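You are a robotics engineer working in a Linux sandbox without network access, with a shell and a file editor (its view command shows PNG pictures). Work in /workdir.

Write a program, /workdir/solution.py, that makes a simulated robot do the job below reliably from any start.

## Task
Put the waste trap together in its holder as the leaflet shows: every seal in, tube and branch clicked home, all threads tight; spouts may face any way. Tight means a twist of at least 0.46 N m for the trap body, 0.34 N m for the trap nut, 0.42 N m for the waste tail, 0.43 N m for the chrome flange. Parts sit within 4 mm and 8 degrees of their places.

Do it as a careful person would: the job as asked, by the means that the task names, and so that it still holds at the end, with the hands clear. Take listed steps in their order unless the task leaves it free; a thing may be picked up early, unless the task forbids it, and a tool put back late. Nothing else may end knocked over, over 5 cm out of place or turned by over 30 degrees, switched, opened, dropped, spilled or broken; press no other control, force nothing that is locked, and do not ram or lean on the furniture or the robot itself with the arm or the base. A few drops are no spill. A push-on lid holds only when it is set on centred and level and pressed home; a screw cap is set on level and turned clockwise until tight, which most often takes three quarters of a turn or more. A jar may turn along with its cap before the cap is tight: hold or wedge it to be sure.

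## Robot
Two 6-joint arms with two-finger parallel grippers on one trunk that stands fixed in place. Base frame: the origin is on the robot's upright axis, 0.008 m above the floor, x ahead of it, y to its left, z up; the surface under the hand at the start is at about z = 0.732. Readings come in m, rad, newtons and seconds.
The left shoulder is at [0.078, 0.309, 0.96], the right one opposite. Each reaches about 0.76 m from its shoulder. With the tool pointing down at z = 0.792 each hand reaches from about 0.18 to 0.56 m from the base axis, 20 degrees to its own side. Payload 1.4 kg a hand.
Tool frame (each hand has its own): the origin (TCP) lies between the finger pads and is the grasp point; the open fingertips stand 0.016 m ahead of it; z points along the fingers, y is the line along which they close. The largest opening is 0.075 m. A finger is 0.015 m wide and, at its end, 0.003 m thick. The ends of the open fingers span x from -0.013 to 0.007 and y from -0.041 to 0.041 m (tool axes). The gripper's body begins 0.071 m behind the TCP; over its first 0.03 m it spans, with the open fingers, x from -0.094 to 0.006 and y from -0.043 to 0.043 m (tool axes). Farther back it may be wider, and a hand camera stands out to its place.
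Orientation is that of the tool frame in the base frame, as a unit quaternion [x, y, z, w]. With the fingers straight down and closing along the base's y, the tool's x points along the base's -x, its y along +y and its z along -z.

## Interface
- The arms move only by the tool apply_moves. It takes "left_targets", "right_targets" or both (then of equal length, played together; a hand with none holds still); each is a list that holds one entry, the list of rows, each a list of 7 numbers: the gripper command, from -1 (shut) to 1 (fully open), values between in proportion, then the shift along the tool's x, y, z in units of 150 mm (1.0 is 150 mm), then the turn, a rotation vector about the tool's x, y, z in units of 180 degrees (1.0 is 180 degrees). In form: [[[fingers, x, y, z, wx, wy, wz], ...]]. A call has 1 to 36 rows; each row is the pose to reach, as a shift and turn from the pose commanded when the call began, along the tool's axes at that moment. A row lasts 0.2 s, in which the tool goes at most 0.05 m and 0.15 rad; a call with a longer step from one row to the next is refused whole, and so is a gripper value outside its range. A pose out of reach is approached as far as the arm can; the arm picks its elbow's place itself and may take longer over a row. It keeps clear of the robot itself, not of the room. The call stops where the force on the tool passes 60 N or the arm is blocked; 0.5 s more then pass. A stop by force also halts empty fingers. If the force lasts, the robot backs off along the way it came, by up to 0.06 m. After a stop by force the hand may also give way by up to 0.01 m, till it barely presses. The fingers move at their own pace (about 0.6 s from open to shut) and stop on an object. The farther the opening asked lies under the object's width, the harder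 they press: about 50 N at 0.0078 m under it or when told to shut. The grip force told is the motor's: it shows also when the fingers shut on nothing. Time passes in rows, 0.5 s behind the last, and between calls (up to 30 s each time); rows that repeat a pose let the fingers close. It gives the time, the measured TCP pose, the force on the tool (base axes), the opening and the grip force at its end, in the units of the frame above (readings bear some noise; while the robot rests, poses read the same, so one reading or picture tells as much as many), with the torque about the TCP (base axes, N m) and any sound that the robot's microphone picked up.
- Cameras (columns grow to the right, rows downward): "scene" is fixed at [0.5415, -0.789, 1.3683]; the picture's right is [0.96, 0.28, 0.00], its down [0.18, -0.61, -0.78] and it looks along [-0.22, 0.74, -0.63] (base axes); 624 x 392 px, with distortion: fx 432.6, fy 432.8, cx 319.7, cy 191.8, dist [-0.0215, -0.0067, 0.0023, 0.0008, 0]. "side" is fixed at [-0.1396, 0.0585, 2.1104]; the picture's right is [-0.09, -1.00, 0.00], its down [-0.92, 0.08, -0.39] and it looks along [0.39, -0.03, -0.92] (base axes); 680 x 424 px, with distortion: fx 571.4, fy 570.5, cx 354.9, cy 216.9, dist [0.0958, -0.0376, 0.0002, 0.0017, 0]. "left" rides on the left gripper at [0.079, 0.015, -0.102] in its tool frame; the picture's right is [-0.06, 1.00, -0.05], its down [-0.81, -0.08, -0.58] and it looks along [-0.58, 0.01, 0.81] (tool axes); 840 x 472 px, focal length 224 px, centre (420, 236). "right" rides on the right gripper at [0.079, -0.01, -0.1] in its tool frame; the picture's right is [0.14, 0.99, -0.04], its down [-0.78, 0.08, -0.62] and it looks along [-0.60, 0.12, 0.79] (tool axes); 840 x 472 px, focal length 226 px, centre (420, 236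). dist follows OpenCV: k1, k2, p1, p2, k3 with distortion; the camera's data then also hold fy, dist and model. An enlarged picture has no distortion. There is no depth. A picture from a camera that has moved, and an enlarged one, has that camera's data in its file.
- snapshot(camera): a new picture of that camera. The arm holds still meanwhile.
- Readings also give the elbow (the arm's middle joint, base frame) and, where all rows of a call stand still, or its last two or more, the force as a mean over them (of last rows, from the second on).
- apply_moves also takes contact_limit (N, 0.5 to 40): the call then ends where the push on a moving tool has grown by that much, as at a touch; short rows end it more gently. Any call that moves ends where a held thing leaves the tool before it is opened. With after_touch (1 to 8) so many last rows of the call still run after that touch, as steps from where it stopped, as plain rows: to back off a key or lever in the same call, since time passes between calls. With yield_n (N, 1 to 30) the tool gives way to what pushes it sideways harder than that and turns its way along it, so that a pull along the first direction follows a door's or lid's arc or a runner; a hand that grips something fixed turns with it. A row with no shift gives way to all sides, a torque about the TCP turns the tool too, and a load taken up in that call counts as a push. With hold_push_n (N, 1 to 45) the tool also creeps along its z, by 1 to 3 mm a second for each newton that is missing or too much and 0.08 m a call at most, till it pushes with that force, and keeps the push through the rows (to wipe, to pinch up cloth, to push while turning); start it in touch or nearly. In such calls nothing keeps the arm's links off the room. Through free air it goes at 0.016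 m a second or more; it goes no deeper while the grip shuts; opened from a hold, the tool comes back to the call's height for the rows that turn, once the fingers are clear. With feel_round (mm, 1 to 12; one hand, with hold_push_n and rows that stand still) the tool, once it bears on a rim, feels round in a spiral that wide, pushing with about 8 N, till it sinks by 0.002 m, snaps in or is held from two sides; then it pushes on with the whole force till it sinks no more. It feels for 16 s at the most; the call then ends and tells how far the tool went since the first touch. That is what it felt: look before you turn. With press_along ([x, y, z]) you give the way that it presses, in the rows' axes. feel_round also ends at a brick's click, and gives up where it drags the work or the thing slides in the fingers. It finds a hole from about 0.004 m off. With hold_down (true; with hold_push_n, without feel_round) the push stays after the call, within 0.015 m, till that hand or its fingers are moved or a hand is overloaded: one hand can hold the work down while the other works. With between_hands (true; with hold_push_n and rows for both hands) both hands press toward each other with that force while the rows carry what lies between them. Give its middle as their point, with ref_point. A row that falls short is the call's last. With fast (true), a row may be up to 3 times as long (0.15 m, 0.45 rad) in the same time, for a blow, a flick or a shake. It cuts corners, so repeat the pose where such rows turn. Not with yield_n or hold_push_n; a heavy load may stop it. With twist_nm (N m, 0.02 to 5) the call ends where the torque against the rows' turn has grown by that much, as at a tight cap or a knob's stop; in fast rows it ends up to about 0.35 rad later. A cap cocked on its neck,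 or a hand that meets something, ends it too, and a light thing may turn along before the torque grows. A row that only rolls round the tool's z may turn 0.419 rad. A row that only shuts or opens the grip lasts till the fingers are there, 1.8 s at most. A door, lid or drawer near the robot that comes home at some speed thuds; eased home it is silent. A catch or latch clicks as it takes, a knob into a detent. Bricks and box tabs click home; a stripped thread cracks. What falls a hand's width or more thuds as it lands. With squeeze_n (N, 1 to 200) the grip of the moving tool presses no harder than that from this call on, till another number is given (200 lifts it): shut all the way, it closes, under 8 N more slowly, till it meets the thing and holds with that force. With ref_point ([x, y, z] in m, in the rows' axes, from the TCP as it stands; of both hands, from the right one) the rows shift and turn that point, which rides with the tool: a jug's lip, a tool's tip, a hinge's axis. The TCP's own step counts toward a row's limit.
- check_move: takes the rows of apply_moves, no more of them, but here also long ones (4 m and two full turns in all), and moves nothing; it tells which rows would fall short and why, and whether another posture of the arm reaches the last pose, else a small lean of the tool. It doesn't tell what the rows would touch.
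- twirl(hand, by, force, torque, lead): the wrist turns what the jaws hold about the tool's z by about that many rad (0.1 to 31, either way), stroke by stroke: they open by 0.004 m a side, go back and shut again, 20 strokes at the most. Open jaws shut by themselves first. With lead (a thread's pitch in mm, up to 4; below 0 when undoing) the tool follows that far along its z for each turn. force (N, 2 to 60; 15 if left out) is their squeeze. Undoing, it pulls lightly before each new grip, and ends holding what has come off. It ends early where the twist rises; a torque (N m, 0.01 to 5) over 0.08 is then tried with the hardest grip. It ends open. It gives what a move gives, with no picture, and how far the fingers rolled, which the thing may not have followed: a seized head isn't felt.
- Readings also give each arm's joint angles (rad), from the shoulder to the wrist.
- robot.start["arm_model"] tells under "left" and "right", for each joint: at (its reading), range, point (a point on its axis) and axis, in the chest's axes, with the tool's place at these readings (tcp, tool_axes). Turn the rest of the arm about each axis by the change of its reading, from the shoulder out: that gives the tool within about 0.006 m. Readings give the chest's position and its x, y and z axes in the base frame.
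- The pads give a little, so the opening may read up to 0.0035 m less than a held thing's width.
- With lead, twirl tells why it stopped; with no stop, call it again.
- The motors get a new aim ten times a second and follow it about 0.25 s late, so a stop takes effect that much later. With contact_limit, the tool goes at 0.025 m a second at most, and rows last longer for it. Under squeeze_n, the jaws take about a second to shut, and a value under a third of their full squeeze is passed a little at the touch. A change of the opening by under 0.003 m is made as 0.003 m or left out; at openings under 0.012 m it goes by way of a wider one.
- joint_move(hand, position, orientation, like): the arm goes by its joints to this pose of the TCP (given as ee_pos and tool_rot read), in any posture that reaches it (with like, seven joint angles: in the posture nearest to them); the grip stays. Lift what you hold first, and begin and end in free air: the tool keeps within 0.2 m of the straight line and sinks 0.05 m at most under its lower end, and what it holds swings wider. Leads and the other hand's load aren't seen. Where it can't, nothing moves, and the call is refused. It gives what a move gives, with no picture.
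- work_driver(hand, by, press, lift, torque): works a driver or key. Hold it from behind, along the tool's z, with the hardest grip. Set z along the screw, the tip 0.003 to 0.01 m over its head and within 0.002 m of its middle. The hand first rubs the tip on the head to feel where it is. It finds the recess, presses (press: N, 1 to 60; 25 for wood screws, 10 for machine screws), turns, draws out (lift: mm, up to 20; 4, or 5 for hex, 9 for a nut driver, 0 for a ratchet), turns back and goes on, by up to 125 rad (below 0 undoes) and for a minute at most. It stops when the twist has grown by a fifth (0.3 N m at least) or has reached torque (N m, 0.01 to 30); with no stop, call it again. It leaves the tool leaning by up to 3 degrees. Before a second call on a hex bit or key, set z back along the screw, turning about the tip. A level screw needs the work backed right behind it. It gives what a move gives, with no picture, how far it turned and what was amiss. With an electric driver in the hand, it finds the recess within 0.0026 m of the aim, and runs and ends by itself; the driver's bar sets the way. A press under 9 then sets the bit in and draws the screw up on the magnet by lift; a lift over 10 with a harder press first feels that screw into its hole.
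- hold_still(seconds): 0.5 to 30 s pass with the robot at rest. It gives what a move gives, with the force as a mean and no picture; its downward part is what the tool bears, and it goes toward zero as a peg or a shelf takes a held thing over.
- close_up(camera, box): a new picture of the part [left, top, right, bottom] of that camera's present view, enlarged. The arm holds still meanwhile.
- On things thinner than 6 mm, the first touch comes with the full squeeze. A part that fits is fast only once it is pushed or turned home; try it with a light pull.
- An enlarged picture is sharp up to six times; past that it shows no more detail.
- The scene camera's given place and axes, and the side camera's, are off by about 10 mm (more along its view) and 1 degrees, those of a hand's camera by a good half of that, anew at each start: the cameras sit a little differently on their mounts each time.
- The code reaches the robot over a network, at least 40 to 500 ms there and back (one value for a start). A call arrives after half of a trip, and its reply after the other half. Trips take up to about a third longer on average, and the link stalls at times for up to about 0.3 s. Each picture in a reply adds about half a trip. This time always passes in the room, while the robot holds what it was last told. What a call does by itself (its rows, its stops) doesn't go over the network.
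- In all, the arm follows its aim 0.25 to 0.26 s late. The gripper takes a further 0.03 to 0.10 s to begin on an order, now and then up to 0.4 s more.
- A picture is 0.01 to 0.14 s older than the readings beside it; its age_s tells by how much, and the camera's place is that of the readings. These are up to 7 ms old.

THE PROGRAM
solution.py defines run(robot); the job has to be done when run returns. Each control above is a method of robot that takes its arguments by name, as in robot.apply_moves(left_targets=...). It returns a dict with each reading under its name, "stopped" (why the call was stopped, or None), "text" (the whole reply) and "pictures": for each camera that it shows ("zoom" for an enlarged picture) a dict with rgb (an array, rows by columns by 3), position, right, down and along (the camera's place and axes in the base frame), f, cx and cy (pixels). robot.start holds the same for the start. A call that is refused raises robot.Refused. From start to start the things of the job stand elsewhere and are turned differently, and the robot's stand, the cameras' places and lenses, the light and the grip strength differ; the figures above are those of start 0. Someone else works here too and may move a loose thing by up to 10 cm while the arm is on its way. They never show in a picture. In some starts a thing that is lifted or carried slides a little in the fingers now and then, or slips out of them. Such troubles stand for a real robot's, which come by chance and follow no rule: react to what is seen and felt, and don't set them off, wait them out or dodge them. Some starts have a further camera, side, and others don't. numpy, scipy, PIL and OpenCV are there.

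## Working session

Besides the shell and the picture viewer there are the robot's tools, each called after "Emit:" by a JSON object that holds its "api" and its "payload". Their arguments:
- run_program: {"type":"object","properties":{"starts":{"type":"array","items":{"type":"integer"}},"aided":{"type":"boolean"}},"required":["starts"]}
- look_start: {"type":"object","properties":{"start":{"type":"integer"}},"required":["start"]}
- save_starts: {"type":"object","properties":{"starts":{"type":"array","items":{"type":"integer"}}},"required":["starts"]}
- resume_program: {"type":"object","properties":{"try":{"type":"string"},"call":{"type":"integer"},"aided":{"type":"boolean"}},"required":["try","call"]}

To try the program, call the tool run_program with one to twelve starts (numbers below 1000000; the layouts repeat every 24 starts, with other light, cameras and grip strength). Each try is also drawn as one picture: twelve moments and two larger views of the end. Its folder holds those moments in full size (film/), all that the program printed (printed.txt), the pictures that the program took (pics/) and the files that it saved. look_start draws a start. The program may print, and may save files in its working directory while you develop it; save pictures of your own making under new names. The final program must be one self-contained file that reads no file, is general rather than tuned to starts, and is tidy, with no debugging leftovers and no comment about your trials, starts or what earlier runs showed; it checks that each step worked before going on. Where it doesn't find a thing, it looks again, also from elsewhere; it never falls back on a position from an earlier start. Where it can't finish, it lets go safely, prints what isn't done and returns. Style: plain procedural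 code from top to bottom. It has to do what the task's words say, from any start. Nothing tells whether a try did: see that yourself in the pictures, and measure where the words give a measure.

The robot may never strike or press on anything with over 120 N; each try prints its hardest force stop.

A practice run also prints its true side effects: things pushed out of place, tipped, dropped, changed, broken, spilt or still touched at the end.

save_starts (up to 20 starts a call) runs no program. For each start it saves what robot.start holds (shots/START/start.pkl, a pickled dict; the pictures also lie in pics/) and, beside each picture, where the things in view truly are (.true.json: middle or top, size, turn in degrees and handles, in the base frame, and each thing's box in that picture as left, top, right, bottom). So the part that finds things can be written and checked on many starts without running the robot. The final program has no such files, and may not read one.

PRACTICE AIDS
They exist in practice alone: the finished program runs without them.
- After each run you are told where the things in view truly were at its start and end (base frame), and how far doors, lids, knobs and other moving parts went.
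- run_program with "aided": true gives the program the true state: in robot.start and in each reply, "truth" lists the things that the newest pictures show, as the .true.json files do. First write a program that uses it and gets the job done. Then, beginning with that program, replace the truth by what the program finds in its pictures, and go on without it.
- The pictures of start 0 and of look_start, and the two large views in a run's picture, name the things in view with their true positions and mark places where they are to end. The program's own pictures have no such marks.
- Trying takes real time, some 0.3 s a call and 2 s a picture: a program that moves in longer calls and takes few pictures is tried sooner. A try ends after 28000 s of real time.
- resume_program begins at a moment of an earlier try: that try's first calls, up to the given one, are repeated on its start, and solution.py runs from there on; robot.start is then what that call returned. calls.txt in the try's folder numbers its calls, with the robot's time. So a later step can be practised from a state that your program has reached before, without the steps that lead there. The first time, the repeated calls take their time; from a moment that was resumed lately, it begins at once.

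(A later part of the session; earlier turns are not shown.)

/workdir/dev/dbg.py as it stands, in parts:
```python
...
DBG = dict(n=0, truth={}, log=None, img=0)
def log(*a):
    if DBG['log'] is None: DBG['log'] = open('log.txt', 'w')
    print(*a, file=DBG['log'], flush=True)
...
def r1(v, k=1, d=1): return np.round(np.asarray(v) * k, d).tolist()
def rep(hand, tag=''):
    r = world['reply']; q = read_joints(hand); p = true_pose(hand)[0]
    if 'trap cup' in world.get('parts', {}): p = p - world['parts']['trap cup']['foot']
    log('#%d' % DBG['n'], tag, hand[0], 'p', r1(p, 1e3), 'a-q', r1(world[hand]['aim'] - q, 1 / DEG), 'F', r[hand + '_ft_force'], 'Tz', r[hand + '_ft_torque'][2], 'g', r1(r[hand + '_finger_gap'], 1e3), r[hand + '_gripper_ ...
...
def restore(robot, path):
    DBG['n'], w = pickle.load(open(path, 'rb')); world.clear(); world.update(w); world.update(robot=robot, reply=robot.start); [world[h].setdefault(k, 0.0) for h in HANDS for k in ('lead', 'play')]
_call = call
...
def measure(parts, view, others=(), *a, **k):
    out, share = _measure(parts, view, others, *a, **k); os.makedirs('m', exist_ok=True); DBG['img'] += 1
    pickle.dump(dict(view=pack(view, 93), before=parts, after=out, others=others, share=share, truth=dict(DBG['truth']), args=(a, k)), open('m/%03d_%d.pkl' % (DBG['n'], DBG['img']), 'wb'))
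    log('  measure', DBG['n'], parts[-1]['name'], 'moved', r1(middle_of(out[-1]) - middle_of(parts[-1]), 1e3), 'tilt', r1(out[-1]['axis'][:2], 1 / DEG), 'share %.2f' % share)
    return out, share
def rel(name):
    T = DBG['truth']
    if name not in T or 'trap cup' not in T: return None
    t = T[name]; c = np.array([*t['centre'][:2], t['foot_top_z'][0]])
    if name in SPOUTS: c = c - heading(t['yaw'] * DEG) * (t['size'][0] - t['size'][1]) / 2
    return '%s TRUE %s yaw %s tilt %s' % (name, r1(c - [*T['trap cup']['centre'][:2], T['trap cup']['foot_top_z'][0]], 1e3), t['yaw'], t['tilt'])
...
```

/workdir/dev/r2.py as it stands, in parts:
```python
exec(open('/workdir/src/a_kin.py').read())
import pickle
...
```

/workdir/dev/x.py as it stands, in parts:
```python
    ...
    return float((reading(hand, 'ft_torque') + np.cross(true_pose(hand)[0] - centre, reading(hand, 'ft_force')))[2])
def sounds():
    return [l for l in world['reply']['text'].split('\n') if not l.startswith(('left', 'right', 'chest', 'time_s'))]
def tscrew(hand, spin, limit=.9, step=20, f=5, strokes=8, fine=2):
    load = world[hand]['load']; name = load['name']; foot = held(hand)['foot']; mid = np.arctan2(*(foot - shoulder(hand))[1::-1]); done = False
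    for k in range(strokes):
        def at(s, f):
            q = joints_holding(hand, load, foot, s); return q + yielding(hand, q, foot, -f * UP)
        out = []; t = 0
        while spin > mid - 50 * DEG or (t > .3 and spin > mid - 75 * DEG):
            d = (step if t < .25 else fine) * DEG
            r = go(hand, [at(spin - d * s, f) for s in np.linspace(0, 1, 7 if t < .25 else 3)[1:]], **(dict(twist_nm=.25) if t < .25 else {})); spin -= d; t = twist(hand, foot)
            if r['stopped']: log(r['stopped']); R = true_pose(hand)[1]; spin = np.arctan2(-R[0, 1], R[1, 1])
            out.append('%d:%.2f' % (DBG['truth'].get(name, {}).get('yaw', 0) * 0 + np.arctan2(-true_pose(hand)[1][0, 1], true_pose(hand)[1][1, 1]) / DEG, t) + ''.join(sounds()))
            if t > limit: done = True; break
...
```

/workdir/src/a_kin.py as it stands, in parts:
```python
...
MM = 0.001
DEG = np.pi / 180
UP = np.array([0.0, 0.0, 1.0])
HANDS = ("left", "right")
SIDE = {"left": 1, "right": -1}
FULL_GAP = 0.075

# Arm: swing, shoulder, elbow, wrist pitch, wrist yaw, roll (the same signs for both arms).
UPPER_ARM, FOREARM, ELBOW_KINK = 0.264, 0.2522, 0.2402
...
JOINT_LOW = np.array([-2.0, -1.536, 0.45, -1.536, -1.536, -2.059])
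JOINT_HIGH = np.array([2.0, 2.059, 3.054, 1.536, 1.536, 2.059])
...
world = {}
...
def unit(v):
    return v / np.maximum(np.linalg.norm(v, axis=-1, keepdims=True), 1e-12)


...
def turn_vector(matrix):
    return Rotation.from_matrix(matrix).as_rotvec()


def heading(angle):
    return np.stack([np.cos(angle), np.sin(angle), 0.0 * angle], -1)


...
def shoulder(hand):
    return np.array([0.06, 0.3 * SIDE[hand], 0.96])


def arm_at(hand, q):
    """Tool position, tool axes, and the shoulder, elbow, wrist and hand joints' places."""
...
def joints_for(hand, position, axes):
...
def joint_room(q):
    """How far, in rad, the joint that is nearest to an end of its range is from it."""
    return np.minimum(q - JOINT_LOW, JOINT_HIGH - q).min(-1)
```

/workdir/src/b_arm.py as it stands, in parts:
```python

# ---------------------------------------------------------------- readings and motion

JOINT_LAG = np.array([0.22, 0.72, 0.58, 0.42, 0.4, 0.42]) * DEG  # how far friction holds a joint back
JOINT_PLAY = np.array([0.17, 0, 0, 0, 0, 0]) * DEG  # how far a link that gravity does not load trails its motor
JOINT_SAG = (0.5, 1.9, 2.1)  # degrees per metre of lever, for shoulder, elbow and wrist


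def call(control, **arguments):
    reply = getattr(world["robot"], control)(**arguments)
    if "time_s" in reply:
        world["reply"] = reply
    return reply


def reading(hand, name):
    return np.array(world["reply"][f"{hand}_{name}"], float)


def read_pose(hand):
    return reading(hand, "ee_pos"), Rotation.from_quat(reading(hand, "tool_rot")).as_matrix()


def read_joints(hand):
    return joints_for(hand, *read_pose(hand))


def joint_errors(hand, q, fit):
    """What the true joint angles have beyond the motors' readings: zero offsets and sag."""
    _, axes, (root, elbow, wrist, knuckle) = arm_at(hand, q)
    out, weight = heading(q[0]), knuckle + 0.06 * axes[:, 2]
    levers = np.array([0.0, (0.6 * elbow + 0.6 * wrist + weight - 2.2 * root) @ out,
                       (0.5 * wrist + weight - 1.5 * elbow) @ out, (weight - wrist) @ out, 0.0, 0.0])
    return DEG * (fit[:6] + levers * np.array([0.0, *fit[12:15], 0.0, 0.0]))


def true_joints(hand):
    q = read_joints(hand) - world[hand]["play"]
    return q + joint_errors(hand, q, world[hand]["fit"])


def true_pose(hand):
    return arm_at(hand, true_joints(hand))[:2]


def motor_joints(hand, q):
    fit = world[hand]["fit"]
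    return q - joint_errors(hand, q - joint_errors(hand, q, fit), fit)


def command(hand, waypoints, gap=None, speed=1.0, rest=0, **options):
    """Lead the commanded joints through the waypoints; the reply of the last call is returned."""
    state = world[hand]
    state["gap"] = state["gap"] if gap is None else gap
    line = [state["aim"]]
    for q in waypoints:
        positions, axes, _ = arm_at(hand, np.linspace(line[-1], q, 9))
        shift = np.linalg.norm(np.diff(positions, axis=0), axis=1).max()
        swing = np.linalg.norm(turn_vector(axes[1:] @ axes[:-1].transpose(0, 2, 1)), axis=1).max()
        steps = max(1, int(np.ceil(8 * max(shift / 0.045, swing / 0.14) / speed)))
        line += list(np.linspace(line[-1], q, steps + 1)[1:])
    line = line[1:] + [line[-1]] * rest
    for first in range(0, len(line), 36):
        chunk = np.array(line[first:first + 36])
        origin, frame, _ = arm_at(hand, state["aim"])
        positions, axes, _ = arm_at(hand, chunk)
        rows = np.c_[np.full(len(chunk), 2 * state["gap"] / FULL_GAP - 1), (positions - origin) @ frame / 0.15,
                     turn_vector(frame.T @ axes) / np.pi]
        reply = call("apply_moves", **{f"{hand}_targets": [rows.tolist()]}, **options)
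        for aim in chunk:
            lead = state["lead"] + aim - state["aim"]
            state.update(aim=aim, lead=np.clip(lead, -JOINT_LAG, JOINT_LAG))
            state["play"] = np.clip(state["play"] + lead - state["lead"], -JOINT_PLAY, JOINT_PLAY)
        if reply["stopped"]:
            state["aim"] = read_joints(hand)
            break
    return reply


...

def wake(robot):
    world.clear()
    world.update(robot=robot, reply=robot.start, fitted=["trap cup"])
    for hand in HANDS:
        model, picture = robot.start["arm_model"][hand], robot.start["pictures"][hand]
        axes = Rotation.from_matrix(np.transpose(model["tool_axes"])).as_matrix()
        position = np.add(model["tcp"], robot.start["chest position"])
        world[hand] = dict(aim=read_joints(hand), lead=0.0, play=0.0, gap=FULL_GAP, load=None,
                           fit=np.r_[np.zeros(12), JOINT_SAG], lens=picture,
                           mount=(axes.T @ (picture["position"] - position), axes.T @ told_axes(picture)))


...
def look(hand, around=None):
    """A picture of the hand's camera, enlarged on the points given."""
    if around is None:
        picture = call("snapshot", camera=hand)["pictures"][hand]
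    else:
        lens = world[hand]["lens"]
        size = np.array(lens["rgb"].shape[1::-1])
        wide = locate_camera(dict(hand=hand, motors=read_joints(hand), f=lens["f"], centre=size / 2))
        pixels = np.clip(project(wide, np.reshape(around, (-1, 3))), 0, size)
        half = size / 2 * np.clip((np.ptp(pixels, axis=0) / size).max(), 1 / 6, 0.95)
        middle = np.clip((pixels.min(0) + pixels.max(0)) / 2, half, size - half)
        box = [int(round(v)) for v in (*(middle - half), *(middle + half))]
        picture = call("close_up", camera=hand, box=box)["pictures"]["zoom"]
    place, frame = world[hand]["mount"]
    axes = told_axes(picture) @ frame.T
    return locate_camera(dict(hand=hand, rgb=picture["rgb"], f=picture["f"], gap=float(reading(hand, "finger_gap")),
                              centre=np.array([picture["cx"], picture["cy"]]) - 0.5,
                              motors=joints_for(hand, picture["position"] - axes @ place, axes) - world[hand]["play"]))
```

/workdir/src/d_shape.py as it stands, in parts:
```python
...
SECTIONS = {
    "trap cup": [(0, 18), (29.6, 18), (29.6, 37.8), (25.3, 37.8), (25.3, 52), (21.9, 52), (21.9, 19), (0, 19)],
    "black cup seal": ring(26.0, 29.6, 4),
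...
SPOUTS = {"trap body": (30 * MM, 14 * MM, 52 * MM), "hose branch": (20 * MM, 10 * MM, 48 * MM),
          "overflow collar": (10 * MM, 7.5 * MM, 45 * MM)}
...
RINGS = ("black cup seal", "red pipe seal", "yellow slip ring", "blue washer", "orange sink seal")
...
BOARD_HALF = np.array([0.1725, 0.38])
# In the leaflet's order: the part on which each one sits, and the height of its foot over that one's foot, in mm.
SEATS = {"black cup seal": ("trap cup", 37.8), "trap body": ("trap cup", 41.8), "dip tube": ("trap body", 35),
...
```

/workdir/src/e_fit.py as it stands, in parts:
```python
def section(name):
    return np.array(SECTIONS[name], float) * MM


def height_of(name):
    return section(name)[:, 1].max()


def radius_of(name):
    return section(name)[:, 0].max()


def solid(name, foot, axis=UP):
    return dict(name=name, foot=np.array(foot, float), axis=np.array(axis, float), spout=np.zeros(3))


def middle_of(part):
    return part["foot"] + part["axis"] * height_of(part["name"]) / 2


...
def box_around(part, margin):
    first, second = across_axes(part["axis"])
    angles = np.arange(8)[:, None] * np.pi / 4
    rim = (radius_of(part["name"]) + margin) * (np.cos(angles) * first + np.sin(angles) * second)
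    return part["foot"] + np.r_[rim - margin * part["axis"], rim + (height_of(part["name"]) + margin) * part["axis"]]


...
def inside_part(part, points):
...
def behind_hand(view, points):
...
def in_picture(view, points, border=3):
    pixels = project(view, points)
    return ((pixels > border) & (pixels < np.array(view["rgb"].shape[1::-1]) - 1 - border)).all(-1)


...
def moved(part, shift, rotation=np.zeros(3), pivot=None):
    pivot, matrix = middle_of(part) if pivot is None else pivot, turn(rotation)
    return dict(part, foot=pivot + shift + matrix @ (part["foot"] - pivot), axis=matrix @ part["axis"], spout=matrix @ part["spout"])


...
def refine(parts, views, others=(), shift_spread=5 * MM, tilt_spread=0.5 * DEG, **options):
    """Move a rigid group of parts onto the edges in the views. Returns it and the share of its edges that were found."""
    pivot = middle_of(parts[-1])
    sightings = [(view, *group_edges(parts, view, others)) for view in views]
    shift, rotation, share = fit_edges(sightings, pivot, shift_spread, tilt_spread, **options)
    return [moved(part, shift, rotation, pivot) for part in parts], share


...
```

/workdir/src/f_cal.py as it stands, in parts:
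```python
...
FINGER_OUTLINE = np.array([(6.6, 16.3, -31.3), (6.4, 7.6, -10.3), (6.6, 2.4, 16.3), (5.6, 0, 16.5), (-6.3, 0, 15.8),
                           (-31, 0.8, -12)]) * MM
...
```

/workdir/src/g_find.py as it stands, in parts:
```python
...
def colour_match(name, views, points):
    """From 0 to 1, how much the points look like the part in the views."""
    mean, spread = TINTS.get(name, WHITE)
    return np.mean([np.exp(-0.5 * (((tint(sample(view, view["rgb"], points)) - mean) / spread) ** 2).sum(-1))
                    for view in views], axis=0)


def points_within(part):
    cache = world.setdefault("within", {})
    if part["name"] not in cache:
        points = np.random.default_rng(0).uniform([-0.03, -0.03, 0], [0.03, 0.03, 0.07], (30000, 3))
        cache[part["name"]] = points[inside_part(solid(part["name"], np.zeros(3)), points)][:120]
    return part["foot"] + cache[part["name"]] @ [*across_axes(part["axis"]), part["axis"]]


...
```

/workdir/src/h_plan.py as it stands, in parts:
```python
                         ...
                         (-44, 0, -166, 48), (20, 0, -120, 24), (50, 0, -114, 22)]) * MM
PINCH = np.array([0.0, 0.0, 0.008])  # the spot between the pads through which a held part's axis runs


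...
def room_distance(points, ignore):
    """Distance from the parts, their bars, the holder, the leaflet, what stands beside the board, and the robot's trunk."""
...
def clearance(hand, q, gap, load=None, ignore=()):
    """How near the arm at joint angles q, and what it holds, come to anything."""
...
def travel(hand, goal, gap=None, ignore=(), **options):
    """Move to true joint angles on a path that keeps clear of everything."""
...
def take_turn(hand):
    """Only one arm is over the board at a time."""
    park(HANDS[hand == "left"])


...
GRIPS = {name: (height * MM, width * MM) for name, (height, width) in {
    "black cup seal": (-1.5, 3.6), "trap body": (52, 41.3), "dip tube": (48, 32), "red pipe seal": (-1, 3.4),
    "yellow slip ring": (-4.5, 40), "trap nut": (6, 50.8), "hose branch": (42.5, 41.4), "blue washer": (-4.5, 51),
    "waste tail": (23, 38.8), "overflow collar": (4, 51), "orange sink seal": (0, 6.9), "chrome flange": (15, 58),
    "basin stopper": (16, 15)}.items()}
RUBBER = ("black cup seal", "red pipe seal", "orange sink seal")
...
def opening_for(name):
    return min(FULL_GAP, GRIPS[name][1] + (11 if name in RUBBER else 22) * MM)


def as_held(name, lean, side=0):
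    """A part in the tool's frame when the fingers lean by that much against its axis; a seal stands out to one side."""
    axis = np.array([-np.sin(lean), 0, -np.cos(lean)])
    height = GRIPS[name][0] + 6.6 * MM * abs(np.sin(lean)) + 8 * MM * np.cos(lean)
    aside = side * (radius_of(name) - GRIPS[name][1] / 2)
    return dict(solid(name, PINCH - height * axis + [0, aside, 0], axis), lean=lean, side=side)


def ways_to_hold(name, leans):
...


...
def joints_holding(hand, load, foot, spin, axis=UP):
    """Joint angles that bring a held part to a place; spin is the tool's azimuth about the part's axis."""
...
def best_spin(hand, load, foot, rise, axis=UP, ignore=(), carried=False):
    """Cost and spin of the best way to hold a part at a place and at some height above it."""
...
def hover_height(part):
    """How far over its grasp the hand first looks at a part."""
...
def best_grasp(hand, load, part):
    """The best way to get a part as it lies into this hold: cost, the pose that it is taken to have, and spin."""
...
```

```bash
cd /workdir && python3 - <<'EOF'
s=open('src/b_arm.py').read()
head='''

# ---------------------------------------------------------------- readings and motion

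JOINT_STIFFNESS = np.array([80.0, 80.0, 80.0, 10.0, 10.0, 10.0])  # N m per rad by which the command leads a joint
JOINT_LAG = np.array([0.22, 0.78, 0.66, 0.44, 0.4, 0.42]) * DEG  # how far friction holds a joint back
JOINT_DROOP = np.array([0, 0.18, 0.2, 0, 0, 0]) * DEG
JOINT_PLAY = np.array([0.17, 0, 0, 0, 0, 0]) * DEG  # how far a link that gravity does not load trails its motor
JOINT_SAG = (0.5, 1.9, 2.1)  # degrees per metre of lever, for shoulder, elbow and wrist
WIND_UP = 0.05  # the gears give by this share of the command's lead


def call(control, **arguments):
    reply = getattr(world["robot"], control)(**arguments)
    if "time_s" in reply:
        world["reply"] = reply
    return reply


def reading(hand, name):
    return np.array(world["reply"][f"{hand}_{name}"], float)


def read_joints(hand):
    return joints_for(hand, reading(hand, "ee_pos"), Rotation.from_quat(reading(hand, "tool_rot")).as_matrix())


def trailing(hand):
    """How far the links are behind their motors."""
    return world[hand]["play"] + WIND_UP * (world[hand]["aim"] - read_joints(hand))


'''
mid=s[s.index('def joint_errors'):s.index('def command')].replace('read_joints(hand) - world[hand]["play"]','read_joints(hand) - trailing(hand)')
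new='''def command(hand, waypoints, gap=None, grip=None, speed=1.0, rest=0, **options):
    """Lead the commanded joints through the waypoints, and return why the motion was stopped, if it was.

    The fingers go to the opening grip before the arm moves, or to the opening gap on the way.
    """
    state = world[hand]
    state["gap"] = next(opening for opening in (grip, gap, state["gap"]) if opening is not None)
    line = [state["aim"]] * (1 if grip is None else 2)
    for q in waypoints:
        q = np.clip(q, JOINT_LOW, JOINT_HIGH)
        positions, axes, _ = arm_at(hand, np.linspace(line[-1], q, 9))
        shift = np.linalg.norm(np.diff(positions, axis=0), axis=1).max()
        swing = np.linalg.norm(turn_vector(axes[1:] @ axes[:-1].transpose(0, 2, 1)), axis=1).max()
        steps = max(1, int(np.ceil(8 * max(shift / 0.045, swing / 0.14) / speed)))
        line += list(np.linspace(line[-1], q, steps + 1)[1:])
    line = line[1:] + [line[-1]] * rest
    for first in range(0, len(line), 36):
        chunk = np.array(line[first:first + 36])
        origin, frame, _ = arm_at(hand, state["aim"])
        positions, axes, _ = arm_at(hand, chunk)
        rows = np.c_[np.full(len(chunk), 2 * state["gap"] / FULL_GAP - 1), (positions - origin) @ frame / 0.15,
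                     turn_vector(frame.T @ axes) / np.pi]
        reply = call("apply_moves", **{f"{hand}_targets": [rows.tolist()]}, **options)
        for aim in chunk:
            lead = state["lead"] + aim - state["aim"]
            state.update(aim=aim, lead=np.clip(lead, -JOINT_LAG, JOINT_LAG))
            state["play"] = np.clip(state["play"] + lead - state["lead"], -JOINT_PLAY, JOINT_PLAY)
        if reply["stopped"]:
            state.update(aim=read_joints(hand), lead=0.0)
            return reply["stopped"]
    return None


def lead_for_push(hand, q):
    """How far the command must lead the joints for each newton that the fingers are to push down."""
    positions, axes, _ = arm_at(hand, np.vstack([q, q + 1e-5 * np.eye(6)]))
    heights = (positions + axes @ PINCH)[:, 2]
    return (heights[0] - heights[1:]) / 1e-5 / JOINT_STIFFNESS


def go(hand, waypoints, push=0.0, **options):
    """Move through true joint angles, leading each joint by what its friction holds back; push is in newtons."""
    path, last = [], read_joints(hand) - trailing(hand)
    way = world[hand]["lead"] / JOINT_LAG
    for q, force in zip(waypoints, np.broadcast_to(push, len(waypoints))):
        motors = motor_joints(hand, q)
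        way, last = np.clip(way + (motors - last) / (0.12 * DEG), -1, 1), motors
        path.append(motors + (JOINT_LAG + JOINT_PLAY) * way - JOINT_DROOP + force * lead_for_push(hand, q))
    return command(hand, path, **options)


def off_by(hand, q):
    """How far the tool is from where the true joint angles q would have it; a degree counts as a millimetre."""
    (now, now_axes), (position, axes, _) = true_pose(hand), arm_at(hand, q)
    return max(np.linalg.norm(now - position), np.linalg.norm(turn_vector(axes @ now_axes.T)) * MM / DEG)


def settle(hand, q, within=1.4 * MM, tries=4):
    """Correct the command until the readings show the true joint angles q."""
    for _ in range(tries):
        if off_by(hand, q) < within:
            break
        missing = q - true_joints(hand)
        lead = world[hand]["aim"] - read_joints(hand) + world[hand]["play"] + JOINT_DROOP
        slack = np.clip(1.05 * JOINT_LAG + JOINT_PLAY - lead * np.sign(missing), 0, None) * np.sign(missing)
        start = world[hand]["aim"] + slack * np.clip(np.abs(missing) / (0.12 * DEG), 0, 1)
        if command(hand, [start + share * missing for share in (0.3, 0.8)]):
            break


def rise(hand, height, **options):
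    position, axes = true_pose(hand)
    return go(hand, [joints_for(hand, position + share * height * UP, axes) for share in (0.15, 0.5, 0.85, 1)], **options)


'''
tail=s[s.index('def wake'):].replace('axes) - world[hand]["play"]))','axes) - trailing(hand)))')
open('src/b_arm.py','w').write(head+mid+new+tail)

s=open('src/a_kin.py').read()
s=s.replace('FULL_GAP = 0.075\n','FULL_GAP = 0.075\nPINCH = np.array([0.0, 0.0, 0.008])  # the spot between the pads through which a held part\'s axis runs\n')
open('src/a_kin.py','w').write(s)
s=open('src/h_plan.py').read()
s=s.replace("PINCH = np.array([0.0, 0.0, 0.008])  # the spot between the pads through which a held part's axis runs\n","")
s=s.replace('"trap body": (52, 41.3)','"trap body": (53.5, 41.3)').replace('(-4.5, 40)','(-3.5, 40)').replace('(-4.5, 51)','(-3.5, 51)').replace('"black cup seal": (-1.5, 3.6)','"black cup seal": (-1.2, 3.6)').replace('(-1, 3.4)','(-0.5, 3.4)')
open('src/h_plan.py','w').write(s)

s=open('src/d_shape.py').read()
s=s.replace('(29.6, 37.8), (25.3, 37.8)','(29.6, 36), (25.3, 36)')
s=s[:s.index("# In the leaflet's order")]+'''# In the leaflet's order: the part over or into whose rim each one goes, and how far under that rim its foot ends, in mm.
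SEATS = {"black cup seal": ("trap cup", 16), "trap body": ("trap cup", 12), "dip tube": ("trap body", 30),
         "red pipe seal": ("dip tube", 40), "yellow slip ring": ("dip tube", 35), "trap nut": ("dip tube", 52),
         "hose branch": ("dip tube", 20), "blue washer": ("hose branch", 15), "waste tail": ("hose branch", 11),
         "overflow collar": ("waste tail", 23), "orange sink seal": ("waste tail", 3), "chrome flange": ("waste tail", 17),
         "basin stopper": ("chrome flange", 10)}
GOES_INSIDE = ("dip tube", "chrome flange", "basin stopper")
CLICKS = ("dip tube", "hose branch")
TIGHT = {"trap body": 0.46, "trap nut": 0.34, "waste tail": 0.42, "chrome flange": 0.43}
MOUTHS = {"trap nut": 20.8 * MM}  # height of the edge that meets the rim, where this is not the foot
'''
open('src/d_shape.py','w').write(s)
EOF
cat > src/j_work.py <<'EOF'


# ---------------------------------------------------------------- picking up and putting down

def nearby(part):
    return [other for name, other in world["parts"].items()
            if name != part["name"] and np.linalg.norm(other["foot"] - part["foot"]) < 0.13]


def held_part(hand):
    position, axes = true_pose(hand)
    return moved(world[hand]["load"], position, turn_vector(axes), np.zeros(3))


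def as_load(hand, part):
    position, axes = true_pose(hand)
    return moved(part, -position, turn_vector(axes.T), position)


def grips(hand, name):
    """Whether the fingers stand as far apart as the part is wide."""
    width = GRIPS[name][1]
    return max(width - 5 * MM, 1 * MM) < reading(hand, "finger_gap") < width + 2.5 * MM


def colour_share(part, view, others=()):
    """The share of a part, as far as it is not hidden, that shows its colour in a view."""
    points = points_within(part)
    sight = points + np.arange(1, 90, 1.5)[:, None, None] * MM * unit(view["place"] - points)
    shown = in_picture(view, points) & ~behind_hand(view, points)
    for other in others:
        shown &= ~inside_part(other, sight).any(0)
    return float(np.mean(colour_match(part["name"], [view], points[shown]) > 0.03)) if shown.sum() > 8 else 0.0


def see_part(hand, name):
    """Measure a loose part from near by; false if it is not where it was."""
    part = world["parts"][name]
    view = look(hand, box_around(part, 0.016))
    (part,), share = measure([part], view, nearby(part), 0.014, 0.014, 4 * DEG)
    (part,), share = refine([part], [view], nearby(part), tilt_spread=4 * DEG)
    if share < 0.3 or colour_share(part, view, nearby(part)) < 0.5:
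        return False
    world["parts"][name] = part
    return True


def see_load(hand, view, others=()):
    """Measure where the held part sits in the fingers."""
    name = world[hand]["load"]["name"]
    if not grips(hand, name):
        raise RuntimeError(f"the {name} slipped out of the fingers")
    held = held_part(hand)
    (held,), share = max(refine([held], [view], others, tilt_spread=4 * DEG), measure([held], view, others, tilt_spread=4 * DEG),
                         key=lambda result: result[1])
    if share > 0.25:
        world[hand]["load"] = as_load(hand, held)


def tips_under(load):
    """How far the fingertips reach below a held part's foot."""
    return ((load["foot"] - FINGER_OUTLINE[3:5]) @ load["axis"]).max()


def pick(hand, load):
    """Take a loose part into the given hold."""
    name = load["name"]
    take_turn(hand)
    for looked in range(3):
        cost, pose, spin = best_grasp(hand, load, world["parts"][name])
        if cost == np.inf:
            raise RuntimeError(f"the {name} cannot be gripped as planned")
        hover = joints_holding(hand, load, pose["foot"] + hover_height(pose) * UP, spin, pose["axis"])
        if looked and off_by(hand, hover) < 0.018:
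            break
        travel(hand, hover, gap=opening_for(name), rest=1)
        if not see_part(hand, name):
            world["missing"].add(name)
            raise RuntimeError(f"the {name} is not where it was")
    path = [joints_holding(hand, load, pose["foot"] + height * UP, spin, pose["axis"])
            for height in (hover_height(pose) - 0.015, 0.008, 0.003, 0.001, 0)]
    go(hand, path[:-1], speed=0.4)
    settle(hand, path[-1], (1.4 if name in RINGS else 2) * MM)
    command(hand, [], grip=0)
    if not grips(hand, name):
        rise(hand, 0.03, grip=opening_for(name))
        raise RuntimeError(f"the grasp missed the {name}")
    world[hand]["load"] = dict(load, spout=world["parts"].pop(name)["spout"] @ true_pose(hand)[1])
    go(hand, [path[1], hover], speed=0.5)
    see_load(hand, look(hand, box_around(held_part(hand), 0.012)))


def let_go(hand, part):
    world[hand]["load"], world["parts"][part["name"]] = None, part
    rise(hand, hover_height(part), grip=opening_for(part["name"]))


def free_spots(hand, name):
    """Places on the board with room for a part, the handiest first."""
    board = world["board"]
    spots = board["centre"] + np.reshape(np.mgrid[-0.13:0.11:0.02, -0.32:0.33:0.02, 0:1].T, (-1, 3)) @ board["axes"].T
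    room = room_distance(spots + 0.01 * UP, [name]) - (SPOUTS[name][2] if name in SPOUTS else radius_of(name))
    worth = np.minimum(room, 0.035) - 0.15 * np.abs(np.linalg.norm((spots - shoulder(hand))[:, :2], axis=1) - 0.42)
    chosen = []
    for index in np.argsort(-worth):
        if room[index] > 0.008 and all(np.linalg.norm(spots[index] - spot) > 0.035 for spot in chosen):
            chosen.append(spots[index])
    return chosen[:10]


def best_place(hand, load, lying=False):
    """Cost, pose and spin of the best way to put a held part on the board."""
    name, options = load["name"], [(np.inf, None, 0.0)]
    for rank, spot in enumerate(free_spots(hand, name)):
        out = unit((spot - shoulder(hand)) * [1, 1, 0])
        for axis in (out, -out) if lying else (UP,):
            pose = solid(name, spot + lying * (radius_of(name) * UP - height_of(name) / 2 * axis), axis)
            cost, spin = best_spin(hand, load, pose["foot"], 0.03, axis, carried=True)
            options.append((cost + 0.05 * rank, pose, spin))
    return min(options, key=lambda option: option[0])


def put_down(hand):
    """Stand the held part on a free spot of the board, or lay it there."""
    load = world[hand]["load"]
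    cost, pose, spin = best_place(hand, load)
    if cost == np.inf:
        cost, pose, spin = best_place(hand, load, lying=True)
    if cost == np.inf:
        raise RuntimeError(f"there is no place to put the {load['name']} down")

    def at(height):
        return joints_holding(hand, world[hand]["load"], pose["foot"] + height * MM * UP, spin, pose["axis"])

    travel(hand, at(30))
    see_load(hand, look(hand, box_around(held_part(hand), 0.012)))
    for height in range(8, -21, -4):
        go(hand, [at(height + 3), at(height + 1), at(height)], speed=0.3)
        if (held_part(hand)["foot"] - pose["foot"])[2] > (height + 4) * MM and reading(hand, "ft_force")[2] > 1:
            break
    go(hand, [true_joints(hand)])
    part = held_part(hand)
    let_go(hand, dict(pose, foot=part["foot"], spout=part["spout"]))


def plan_relay(part):
    """The cheapest way to bring a part to a handier place, standing if that can be: cost, hand and hold."""
    options = [(np.inf, None, None)]
    for hand in HANDS:
        for load in ways_to_hold(part["name"], range(-175, 181, 5)):
            cost = best_grasp(hand, load, part)[0] + 2 * max(abs(load["lean"]) / DEG - 45, 0) / 45
            if cost < min(options, key=lambda option: option[0])[0]:
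                placing = best_place(hand, load)[0]
                options.append((cost + (placing if placing < np.inf else 10 + best_place(hand, load, lying=True)[0]), hand, load))
    return min(options, key=lambda option: option[0])


def fetch(name):
    """Take a part into a hold in which it can be fitted, if need be by way of a handier place. Returns the hand."""
    for _ in range(4):
        cost, hand, load = plan_fitting(world["parts"][name])
        direct = cost < 6
        if not direct:
            relay = plan_relay(world["parts"][name])
            direct = cost < relay[0] + 2
            cost, hand, load = (cost, hand, load) if direct else relay
        if cost == np.inf:
            raise RuntimeError(f"the {name} is out of reach")
        pick(hand, load)
        if direct and not (name in RUBBER and tips_under(world[hand]["load"]) > 4 * MM):
            return hand
        put_down(hand)
    raise RuntimeError(f"the {name} did not come into a useful hold")
EOF
cat > src/k_fit.py <<'EOF'


# ---------------------------------------------------------------- the growing trap

def stack():
    return [world["parts"][name] for name in world["fitted"]]


def stack_axis():
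    return world["parts"]["trap cup"]["axis"]


def rim_for(name):
    """The middle of the rim over or into which a part goes."""
    base = world["parts"][SEATS[name][0]]
    return base["foot"] + height_of(base["name"]) * base["axis"]


def seated(name, short=0.0):
    """A part as it stands when it is home, or short of that."""
    return solid(name, rim_for(name) + (short - SEATS[name][1] * MM) * stack_axis(), stack_axis())


def upper_stack():
    top = max(box_around(part, 0)[:, 2].max() for part in stack())
    return [part for part in stack() if middle_of(part)[2] > top - 0.085]


def see_stack(view, others=(), sideways=12 * MM):
    """Measure where the trap stands, and how it leans, for the hand that looks."""
    upper = upper_stack()
    found, share = measure(upper, view, others, sideways, 10 * MM, 1 * DEG)
    if share > 0.25:
        for part in stack():
            world["parts"][part["name"]] = moved(part, found[0]["foot"] - upper[0]["foot"],
                                                 np.cross(upper[0]["axis"], found[0]["axis"]), upper[0]["foot"])
    return share > 0.25


def look_at_joint(hand, part):
    return look(hand, np.r_[box_around(part, 0.01), box_around(solid("trap cup", rim_for(part["name"]) - 0.055 * UP), 0.01)])


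def see_joint(hand):
    """Measure the held part and the trap in one picture. Returns the offset of the part's mouth from the rim."""
    name = world[hand]["load"]["name"]
    view = look_at_joint(hand, held_part(hand))
    see_load(hand, view, upper_stack())
    see_stack(view, [held_part(hand)])
    held = held_part(hand)
    return held["foot"] + MOUTHS.get(name, 0) * held["axis"] - rim_for(name)


def spin_range(hand, load):
    """The spins between which a hand can turn a part on its seat."""
    foot = seated(load["name"]).get("foot")
    spins = np.arctan2(*(foot - shoulder(hand))[1::-1]) + np.arange(-90, 91, 5) * DEG
    q = joints_holding(hand, load, foot + 3 * MM * UP, spins)
    free = (joint_room(q) > 0.16) & (clearance(hand, q, FULL_GAP, None, [load["name"], *world["fitted"]]) > 6 * MM)
    runs, count = ndimage.label(free)
    spins = spins[runs == 1 + np.bincount(runs)[1:].argmax()] if count else spins[18:19]
    return spins[0], spins[-1]


def fitting_spin(hand, load):
    name = load["name"]
    return best_spin(hand, load, seated(name)["foot"], SEATS[name][1] * MM + 0.02, ignore=world["fitted"])


def plan_fitting(part):
    """The cheapest way to carry a part from where it stands onto the trap: cost, hand and hold."""
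    name, options = part["name"], [(np.inf, None, None)]
    for hand in HANDS:
        for load in ways_to_hold(name, range(0, 56, 5)) if part["axis"][2] > 0.7 else []:
            cost = fitting_spin(hand, load)[0] + (load["lean"] / (30 * DEG) - 0.5) ** 2
            if name in TIGHT and cost < np.inf:
                cost += (50 * DEG / (np.ptp(spin_range(hand, load)) + 0.01)) ** 2
            options.append((cost + best_grasp(hand, load, part)[0] if cost < np.inf else cost, hand, load))
    return min(options, key=lambda option: option[0])


def over_rim(hand, spin, low, offset, height, tilt=0.0):
    """Joint angles that hold the load's mouth over the rim, tilted down to the side low and shifted that way, in mm."""
    load = world[hand]["load"]
    axis = unit(stack_axis() + np.tan(tilt) * low)
    mouth = rim_for(load["name"]) + MM * (offset * low + height * stack_axis())
    return joints_holding(hand, load, mouth - MOUTHS.get(load["name"], 0) * axis, spin, axis)


def line_up(hand, goal):
    """Bring the load to a goal over the trap, looking until the picture agrees."""
    for _ in range(3):
        settle(hand, goal())
        see_joint(hand)
        if off_by(hand, goal()) < 2 * MM:
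            break


# ---------------------------------------------------------------- setting a part on

def set_on(hand):
    """Start the held part on its rim: tilted, with the near edge first, then drawn home and righted. Returns the spin."""
    name = world[hand]["load"]["name"]
    spin = fitting_spin(hand, world[hand]["load"])[1]
    side = -1 if name in GOES_INSIDE else 1

    def at(offset, height, tilt):
        return over_rim(hand, spin, -heading(spin), side * offset, height, tilt * DEG)

    travel(hand, at(3.5, 30, 9), rest=1)
    see_joint(hand)
    for attempt in range(5):
        go(hand, [at(3.5, height, 9) for height in (16, 11, 9, 8)], speed=0.5)
        line_up(hand, lambda: at(3.5, 8, 9))
        pull = 3 + attempt
        go(hand, [at(3.5, 4, 9), at(3.5, 1, 9), at(3, -0.5, 9), at(1, -1.5, 9), at(-1, -2.5, 9), at(-pull, -3.5, 9),
                  at(-pull, -4, 7), at(-pull, -5, 4.5), at(-2, -6, 2), at(-1, -7, 0), at(0, -8, 0), at(0, -9, 0)])
        if see_joint(hand)[2] < -3 * MM:
            return spin
        go(hand, [at(0, 4, 0), at(0, 16, 0)], speed=0.5)
    raise RuntimeError(f"the {name} would not start on the {SEATS[name][0]}")


def slide_down(hand, spin, short, push):
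    """Lower a started part, with a little twisting, to some millimetres short of its seat."""
    name = world[hand]["load"]["name"]
    depth = SEATS[name][1] - MOUTHS.get(name, 0) / MM - short
    heights = np.linspace(-9, -depth, 2 + int(abs(depth - 9) / 4))[1:]
    path = [over_rim(hand, spin + 3 * DEG * (-1) ** i, UP, 0, height) for i, height in enumerate(heights)]
    go(hand, path + [over_rim(hand, spin, UP, 0, -depth)], push=[0] * len(path) + [push])


def hook_seal(hand):
    """Hook the far side of a seal that is held by its wall over the rim, draw it on and let go."""
    load = world[hand]["load"]
    name, spin = load["name"], fitting_spin(hand, load)[1]
    low, far = load["side"] * heading(spin + np.pi / 2), -min(4.0, SEATS[name][1])

    def at(offset, height):
        near = max(tips_under(world[hand]["load"]), 0) / MM + 2.5
        tilt = np.arcsin((near - far) * MM / (2 * section(name)[0, 0]))
        return over_rim(hand, spin, low, offset, height + (near + far) / 2, tilt)

    travel(hand, at(3.5, 28), rest=1)
    see_joint(hand)
    for attempt in range(5):
        go(hand, [at(3.5, height) for height in (12, 8, 6, 5)], speed=0.5)
        line_up(hand, lambda: at(3.5, 5))
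        go(hand, [at(3.5, 2), at(3.5, 0.5), at(3, 0)])
        settle(hand, at(3, 0), 1.2 * MM, 3)
        go(hand, [at(offset, 0) for offset in (1.5, 0, -1, -1.5)])
        offset = see_joint(hand)
        height = (true_pose(hand)[0] - arm_at(hand, at(0, 0))[0])[2]
        log('  hook', r1([offset @ low, offset @ heading(spin), height], 1e3))
        if offset @ low < 0.4 * MM and abs(offset @ heading(spin)) < (1 + 0.2 * attempt) * MM and height < (-far - 1) * MM:
            break
    let_go(hand, seated(name))
    return spin


def tamp(hand, name, lean, spin):
    """Push a ring down its neck with a fingertip on either side."""
    hold = as_held(name, lean)

    def at(height, aside=0.0):
        foot = rim_for(name) + (height * MM - GRIPS[name][0]) * stack_axis() + aside * MM * heading(spin + np.pi / 2)
        return joints_holding(hand, hold, foot, spin, stack_axis())

    go(hand, [at(height) for height in (24, 17, 14)], gap=2 * section(name)[0, 0] + 1.4 * MM, speed=0.5)
    settle(hand, at(14), 1.2 * MM)
    end = height_of(name) / MM - SEATS[name][1] + 0.5
    heights = np.linspace(10, end, 2 + int((10 - end) / 3))
    go(hand, [at(height, (height < -3) * (-1) ** i) for i, height in enumerate(heights)] + [at(end)])
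    dbg_look(hand, name, 'tamp')
    go(hand, [at(height) for height in np.linspace(end + 3, 32, 6)])


def is_home(hand, name):
    """Look whether a part sits in its place."""
    view = look_at_joint(hand, seated(name))
    see_stack(view, [seated(name)])
    part = seated(name)
    (found,), share = measure([part], view, upper_stack(), 6 * MM, 2 * MM, 3 * DEG)
    log('  home?', name, r1(middle_of(found) - middle_of(part), 1e3), 'share %.2f colour %.2f' % (share, colour_share(part, view, upper_stack())), rel(name))
    if name in RINGS:
        return colour_share(part, view, upper_stack()) > 0.7
    return share > 0.25 and np.linalg.norm(middle_of(found) - middle_of(part)) < 3 * MM


# ---------------------------------------------------------------- clicks and threads

def click_home(hand, spin):
    """Press on the held part, harder and harder, until it clicks."""
    q = joints_holding(hand, world[hand]["load"], held_part(hand)["foot"], spin)
    clicked, push = False, 0
    while not clicked and push < 48:
        go(hand, [q] * 3, push=push + np.array([3, 6, 8]), rest=1)
        rep(hand, 'press %d' % (push + 8)); log(sounds())
        clicked, push = "click" in world["reply"]["text"], push + 8
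        dbg_look(hand, world[hand]["load"]["name"], 'press')
    go(hand, [true_joints(hand)] * 4, push=push * np.array([0.7, 0.4, 0.15, 0]))
    return clicked


def twist_on(hand, centre):
    """The torque with which the hand twists something clockwise about an upright axis."""
    return float((reading(hand, "ft_torque") + np.cross(true_pose(hand)[0] - centre, reading(hand, "ft_force")))[2])


def screw_home(hand, spin):
    """Turn the held part clockwise, stroke by stroke, until it is tight."""
    name = world[hand]["load"]["name"]
    hold, foot = as_held(name, world[hand]["load"]["lean"]), held_part(hand)["foot"]
    first, last = spin_range(hand, hold)
    wanted, turned = TIGHT[name] + 0.45, 0.0

    def arc(start, end, step):
        spins = np.linspace(start, end, 2 + int(abs(end - start) / (step * DEG)))[1:]
        return joints_holding(hand, world[hand]["load"], foot - min(turned / 2.5, 6) * MM * UP, spins)

    def regrip(start, end):
        world[hand]["load"] = hold
        path = arc(start, end, 7)
        go(hand, path, grip=opening_for(name))
        settle(hand, path[-1], 2.5 * MM, 2)
        return end

    for stroke in range(40):
        path = arc(spin, first, 7 if turned + spin - first < 600 * DEG else 4.5)
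        stopped = go(hand, [*path, path[-1]], push=[4] * len(path) + [0], grip=0, twist_nm=0.3)
        closing = true_pose(hand)[1][:, 1]
        reached = first + (np.arctan2(-closing[0], closing[1]) - first + 1) % (2 * np.pi) - 1
        turned += spin - reached
        log('  stroke %d..%d turned %d twist %.2f' % (spin / DEG, reached / DEG, turned / DEG, twist_on(hand, foot)), r1(reading(hand, 'ft_force')), r1(reading(hand, 'finger_gap'), 1e3), (stopped or '')[:70], sounds())
        if not stopped and twist_on(hand, foot) < 0.4:
            if turned > 1500 * DEG:
                return False
            spin = regrip(reached, last)
            continue
        spin = regrip(reached, min(last, (first + last) / 2 + 20 * DEG))
        twist = 0.0
        for step in range(8):
            angle = np.clip((wanted + 0.08 - twist) / 0.075, 2, 8) * DEG
            go(hand, arc(spin, spin - angle, 2.5), push=4, grip=None if step else 0)
            spin, twist = spin - angle, twist_on(hand, foot)
            log('    proof %.1f %.2f' % (spin / DEG, twist), sounds())
            if twist > wanted or spin < first:
                break
        go(hand, arc(spin, spin + twist / 0.09 * DEG, 4))
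        if twist > wanted:
            return True
        spin = regrip(spin, last)
    return False


def fit(name):
    """Fetch a part and fit it; raises RuntimeError if that did not work."""
    hand = fetch(name)
    lean = world[hand]["load"]["lean"]
    if name in RUBBER:
        spin = hook_seal(hand)
    else:
        spin = set_on(hand)
        slide_down(hand, spin, 6 if name in TIGHT else 3 if name in RINGS else 0, 0 if name in RINGS else 3)
        dbg_look(hand, name, 'slid')
        done = screw_home(hand, spin) if name in TIGHT else click_home(hand, spin) if name in CLICKS else True
        let_go(hand, seated(name))
        if not done:
            raise RuntimeError(f"the {name} did not go home")
    for _ in range(3 if name in RINGS else 0):
        if is_home(hand, name):
            return
        tamp(hand, name, lean, spin)
    if not is_home(hand, name):
        raise RuntimeError(f"the {name} does not sit in its place")
EOF
python3 - <<'EOF'
import re
s=open('/workdir/src/b_arm.py').read().replace('fitted=["trap cup"])','fitted=["trap cup"], missing=set())'); open('/workdir/src/b_arm.py','w').write(s)
s=open('/workdir/dev/dbg.py').read()
s=s.replace("[world[h].setdefault(k, 0.0) for h in HANDS for k in ('lead', 'play')]","world.setdefault('missing', set())")
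s=s.replace("    log('  measure', DBG['n']","    if DBG.get('verbose', 1): log('  measure', DBG['n']")
s+='''def sounds():
    return [l[:120] for l in world['reply']['text'].split('\\n') if not l.startswith(('left', 'right', 'chest', 'time_s', 'stopped'))] or ''
def dbg_look(hand, name, tag):
    rep(hand, tag); part = held_part(hand) if world[hand]['load'] else seated(name); measure([part], look_at_joint(hand, part), upper_stack(), 2 * MM, 2 * MM); log('   ', rel(name), 'cup tilt', DBG['truth']['trap cup']['tilt'])
_see_joint = see_joint
def see_joint(hand):
    o = _see_joint(hand); n = world[hand]['load']['name']; log('#%d joint' % DBG['n'], r1(o, 1e3), 'F', r1(reading(hand, 'ft_force')), 'axis', r1(stack_axis()[:2], 1 / DEG), rel(n), 'cup tilt', DBG['truth']['trap cup']['tilt']); return o
_pick = pick
def pick(hand, load):
    log('#%d PICK' % DBG['n'], load['name'], hand, 'lean %d' % round(load['lean'] / DEG), load['side'], 't %d' % world['reply']['time_s']); _pick(hand, load); l = world[hand]['load']
    log('#%d picked' % DBG['n'], 'gap', r1(reading(hand, 'finger_gap'), 1e3), 'off', r1(middle_of(l) - middle_of(load), 1e3), r1(l['axis'] - load['axis'], 1 / DEG))
'''
open('/workdir/dev/dbg.py','w').write(s)
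EOF
cat > dev/t11.py <<'EOF'
exec(open('/workdir/dev/ld.py').read())
for s in map(int,sys.argv[1:]):
    found(s); world['fitted']=['trap cup']; out=[]; t0=time.time()
    for name in SEATS:
        p=world['parts'][name]; c,h,l=plan_fitting(p); o='%s %.1f'%(name.split()[0 if name in RINGS else -1][:4],c)+(' %s%d'%(h[0],round(l['lean']/DEG)) if c<np.inf else '')
        if c<np.inf and name in TIGHT: o+=' r%d'%(np.ptp(spin_range(h,l))/DEG)
        if c>=6:
            t=time.time(); c,h,l=plan_relay(p); o+=' RELAY %.1f'%c+(' %s%d'%(h[0],round(l['lean']/DEG)) if c<np.inf else '')+' (%.0fs)'%(time.time()-t)
        out.append(o); world['parts'][name]=seated(name); world['fitted'].append(name)
    print(s,'%.0fs'%(time.time()-t0),' | '.join(out))
EOF
python3 dev/t11.py 0 1 2 3 4 5 6 7 8 9 10 11
```

```text
0 4s blac 0.2 r15 | body 0.1 r15 r180 | tube inf RELAY 1.4 l-60 (3s) | red 1.7 l20 | yell 0.1 r15 | nut 0.1 r20 r180 | bran 0.2 l25 | blue 0.2 r20 | tail 0.6 l30 r100 | coll 0.2 r25 | oran 0.9 r30 | flan 0.4 r25 r110 | stop 0.3 r30
1 3s blac 0.3 r25 | body 0.5 r30 r100 | tube inf RELAY 1.0 l-45 (1s) | red 2.9 l45 | yell 0.5 r30 | nut 0.7 r35 r110 | bran 0.6 r35 | blue 0.6 r35 | tail 2.5 l50 r49 | coll 0.8 r40 | oran 1.4 r35 | flan 1.3 r40 r80 | stop inf RELAY 0.0 l40 (0s)
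2 5s blac 0.2 l15 | body 0.2 l20 r180 | tube inf RELAY 2.8 l-55 (3s) | red 1.6 l25 | yell 0.1 l15 | nut 0.3 r25 r130 | bran 0.1 l20 | blue 0.4 r25 | tail 0.2 l20 r140 | coll 0.7 l20 | oran 0.9 l20 | flan 0.3 l25 r140 | stop 0.2 l25
3 3s blac 0.5 l25 | body 0.6 l30 r90 | tube inf RELAY 0.5 l-45 (2s) | red 1.9 l30 | yell 0.6 l30 | nut 0.9 l40 r110 | bran 0.6 l35 | blue 0.6 l35 | tail 1.1 l40 r80 | coll 5.9 r50 | oran 2.7 r50 | flan 1.3 l40 r70 | stop 0.9 l40
4 4s blac 0.4 l15 | body 0.6 l35 r140 | tube inf RELAY 7.2 l-45 (3s) | red 1.6 l25 | yell 0.4 l25 | nut 0.3 l25 r130 | bran 0.3 l30 | blue 0.8 r35 | tail 0.9 l40 r119 | coll 1.5 r40 | oran 1.2 l30 | flan 0.7 l35 r100 | stop 0.5 l35
5 3s blac 0.4 l20 | body 1.0 l40 r140 | tube inf RELAY 1.2 l-50 (2s) | red 1.8 l30 | yell 0.4 l25 | nut 0.4 l30 r119 | bran 0.3 l30 | blue 4.9 r50 | tail 0.8 l35 r90 | coll 5.9 r50 | oran 1.4 l30 | flan 1.0 l40 r100 | stop 0.6 l35
6 5s blac 0.3 l15 | body 0.4 l30 r150 | tube inf RELAY 0.4 r-45 (4s) | red 1.7 l20 | yell 0.3 l30 | nut 0.3 l25 r140 | bran 0.2 l25 | blue 1.1 r40 | tail 0.6 l30 r100 | coll 1.3 r45 | oran 1.1 l30 | flan 2.0 r50 r79 | stop 0.5 l35
7 6s blac 0.2 r15 | body 0.1 r15 r180 | tube inf RELAY 0.3 r-45 (4s) | red 1.6 l20 | yell 0.2 r15 | nut 0.1 l20 r180 | bran 0.1 l20 | blue 0.2 r20 | tail 0.3 l25 r130 | coll 0.2 r25 | oran 0.7 r25 | flan 0.6 r25 r110 | stop 0.2 l25
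8 5s blac 0.2 r15 | body 0.1 r15 r180 | tube inf RELAY 0.8 l-50 (2s) | red 1.6 r15 | yell 0.2 r25 | nut 0.1 r15 r180 | bran 0.1 r20 | blue 0.1 r20 | tail 0.9 l35 r80 | coll 0.6 r25 | oran 0.7 r20 | flan inf RELAY 0.1 r-5 (1s) | stop 0.2 r25
9 4s blac 0.6 r30 | body 0.8 r35 r80 | tube inf RELAY 0.9 l50 (3s) | red 2.7 l40 | yell 0.6 r35 | nut 1.1 r35 r80 | bran 0.7 r40 | blue 1.3 l45 | tail 1.8 l50 r80 | coll 1.3 r40 | oran 2.0 r40 | flan 2.2 l50 r70 | stop inf RELAY inf (0s)
10 5s blac 0.4 l20 | body 0.9 l40 r130 | tube inf RELAY 2.3 l-45 (4s) | red 1.8 l30 | yell 0.5 l30 | nut 0.5 l30 r110 | bran 0.5 l35 | blue 0.6 l30 | tail 0.9 l35 r80 | coll 2.2 r50 | oran 2.5 r50 | flan 1.3 l45 r100 | stop 0.7 l40
11 3s blac 0.3 l20 | body 0.4 l25 r99 | tube inf RELAY 2.0 l-60 (2s) | red 2.0 l35 | yell 0.4 l25 | nut 0.9 l40 r130 | bran 0.4 l30 | blue 0.4 l30 | tail 0.8 l35 r90 | coll inf RELAY 0.6 r45 (0s) | oran 4.1 r50 | flan 2.9 l50 r119 | stop 0.7 l35
```

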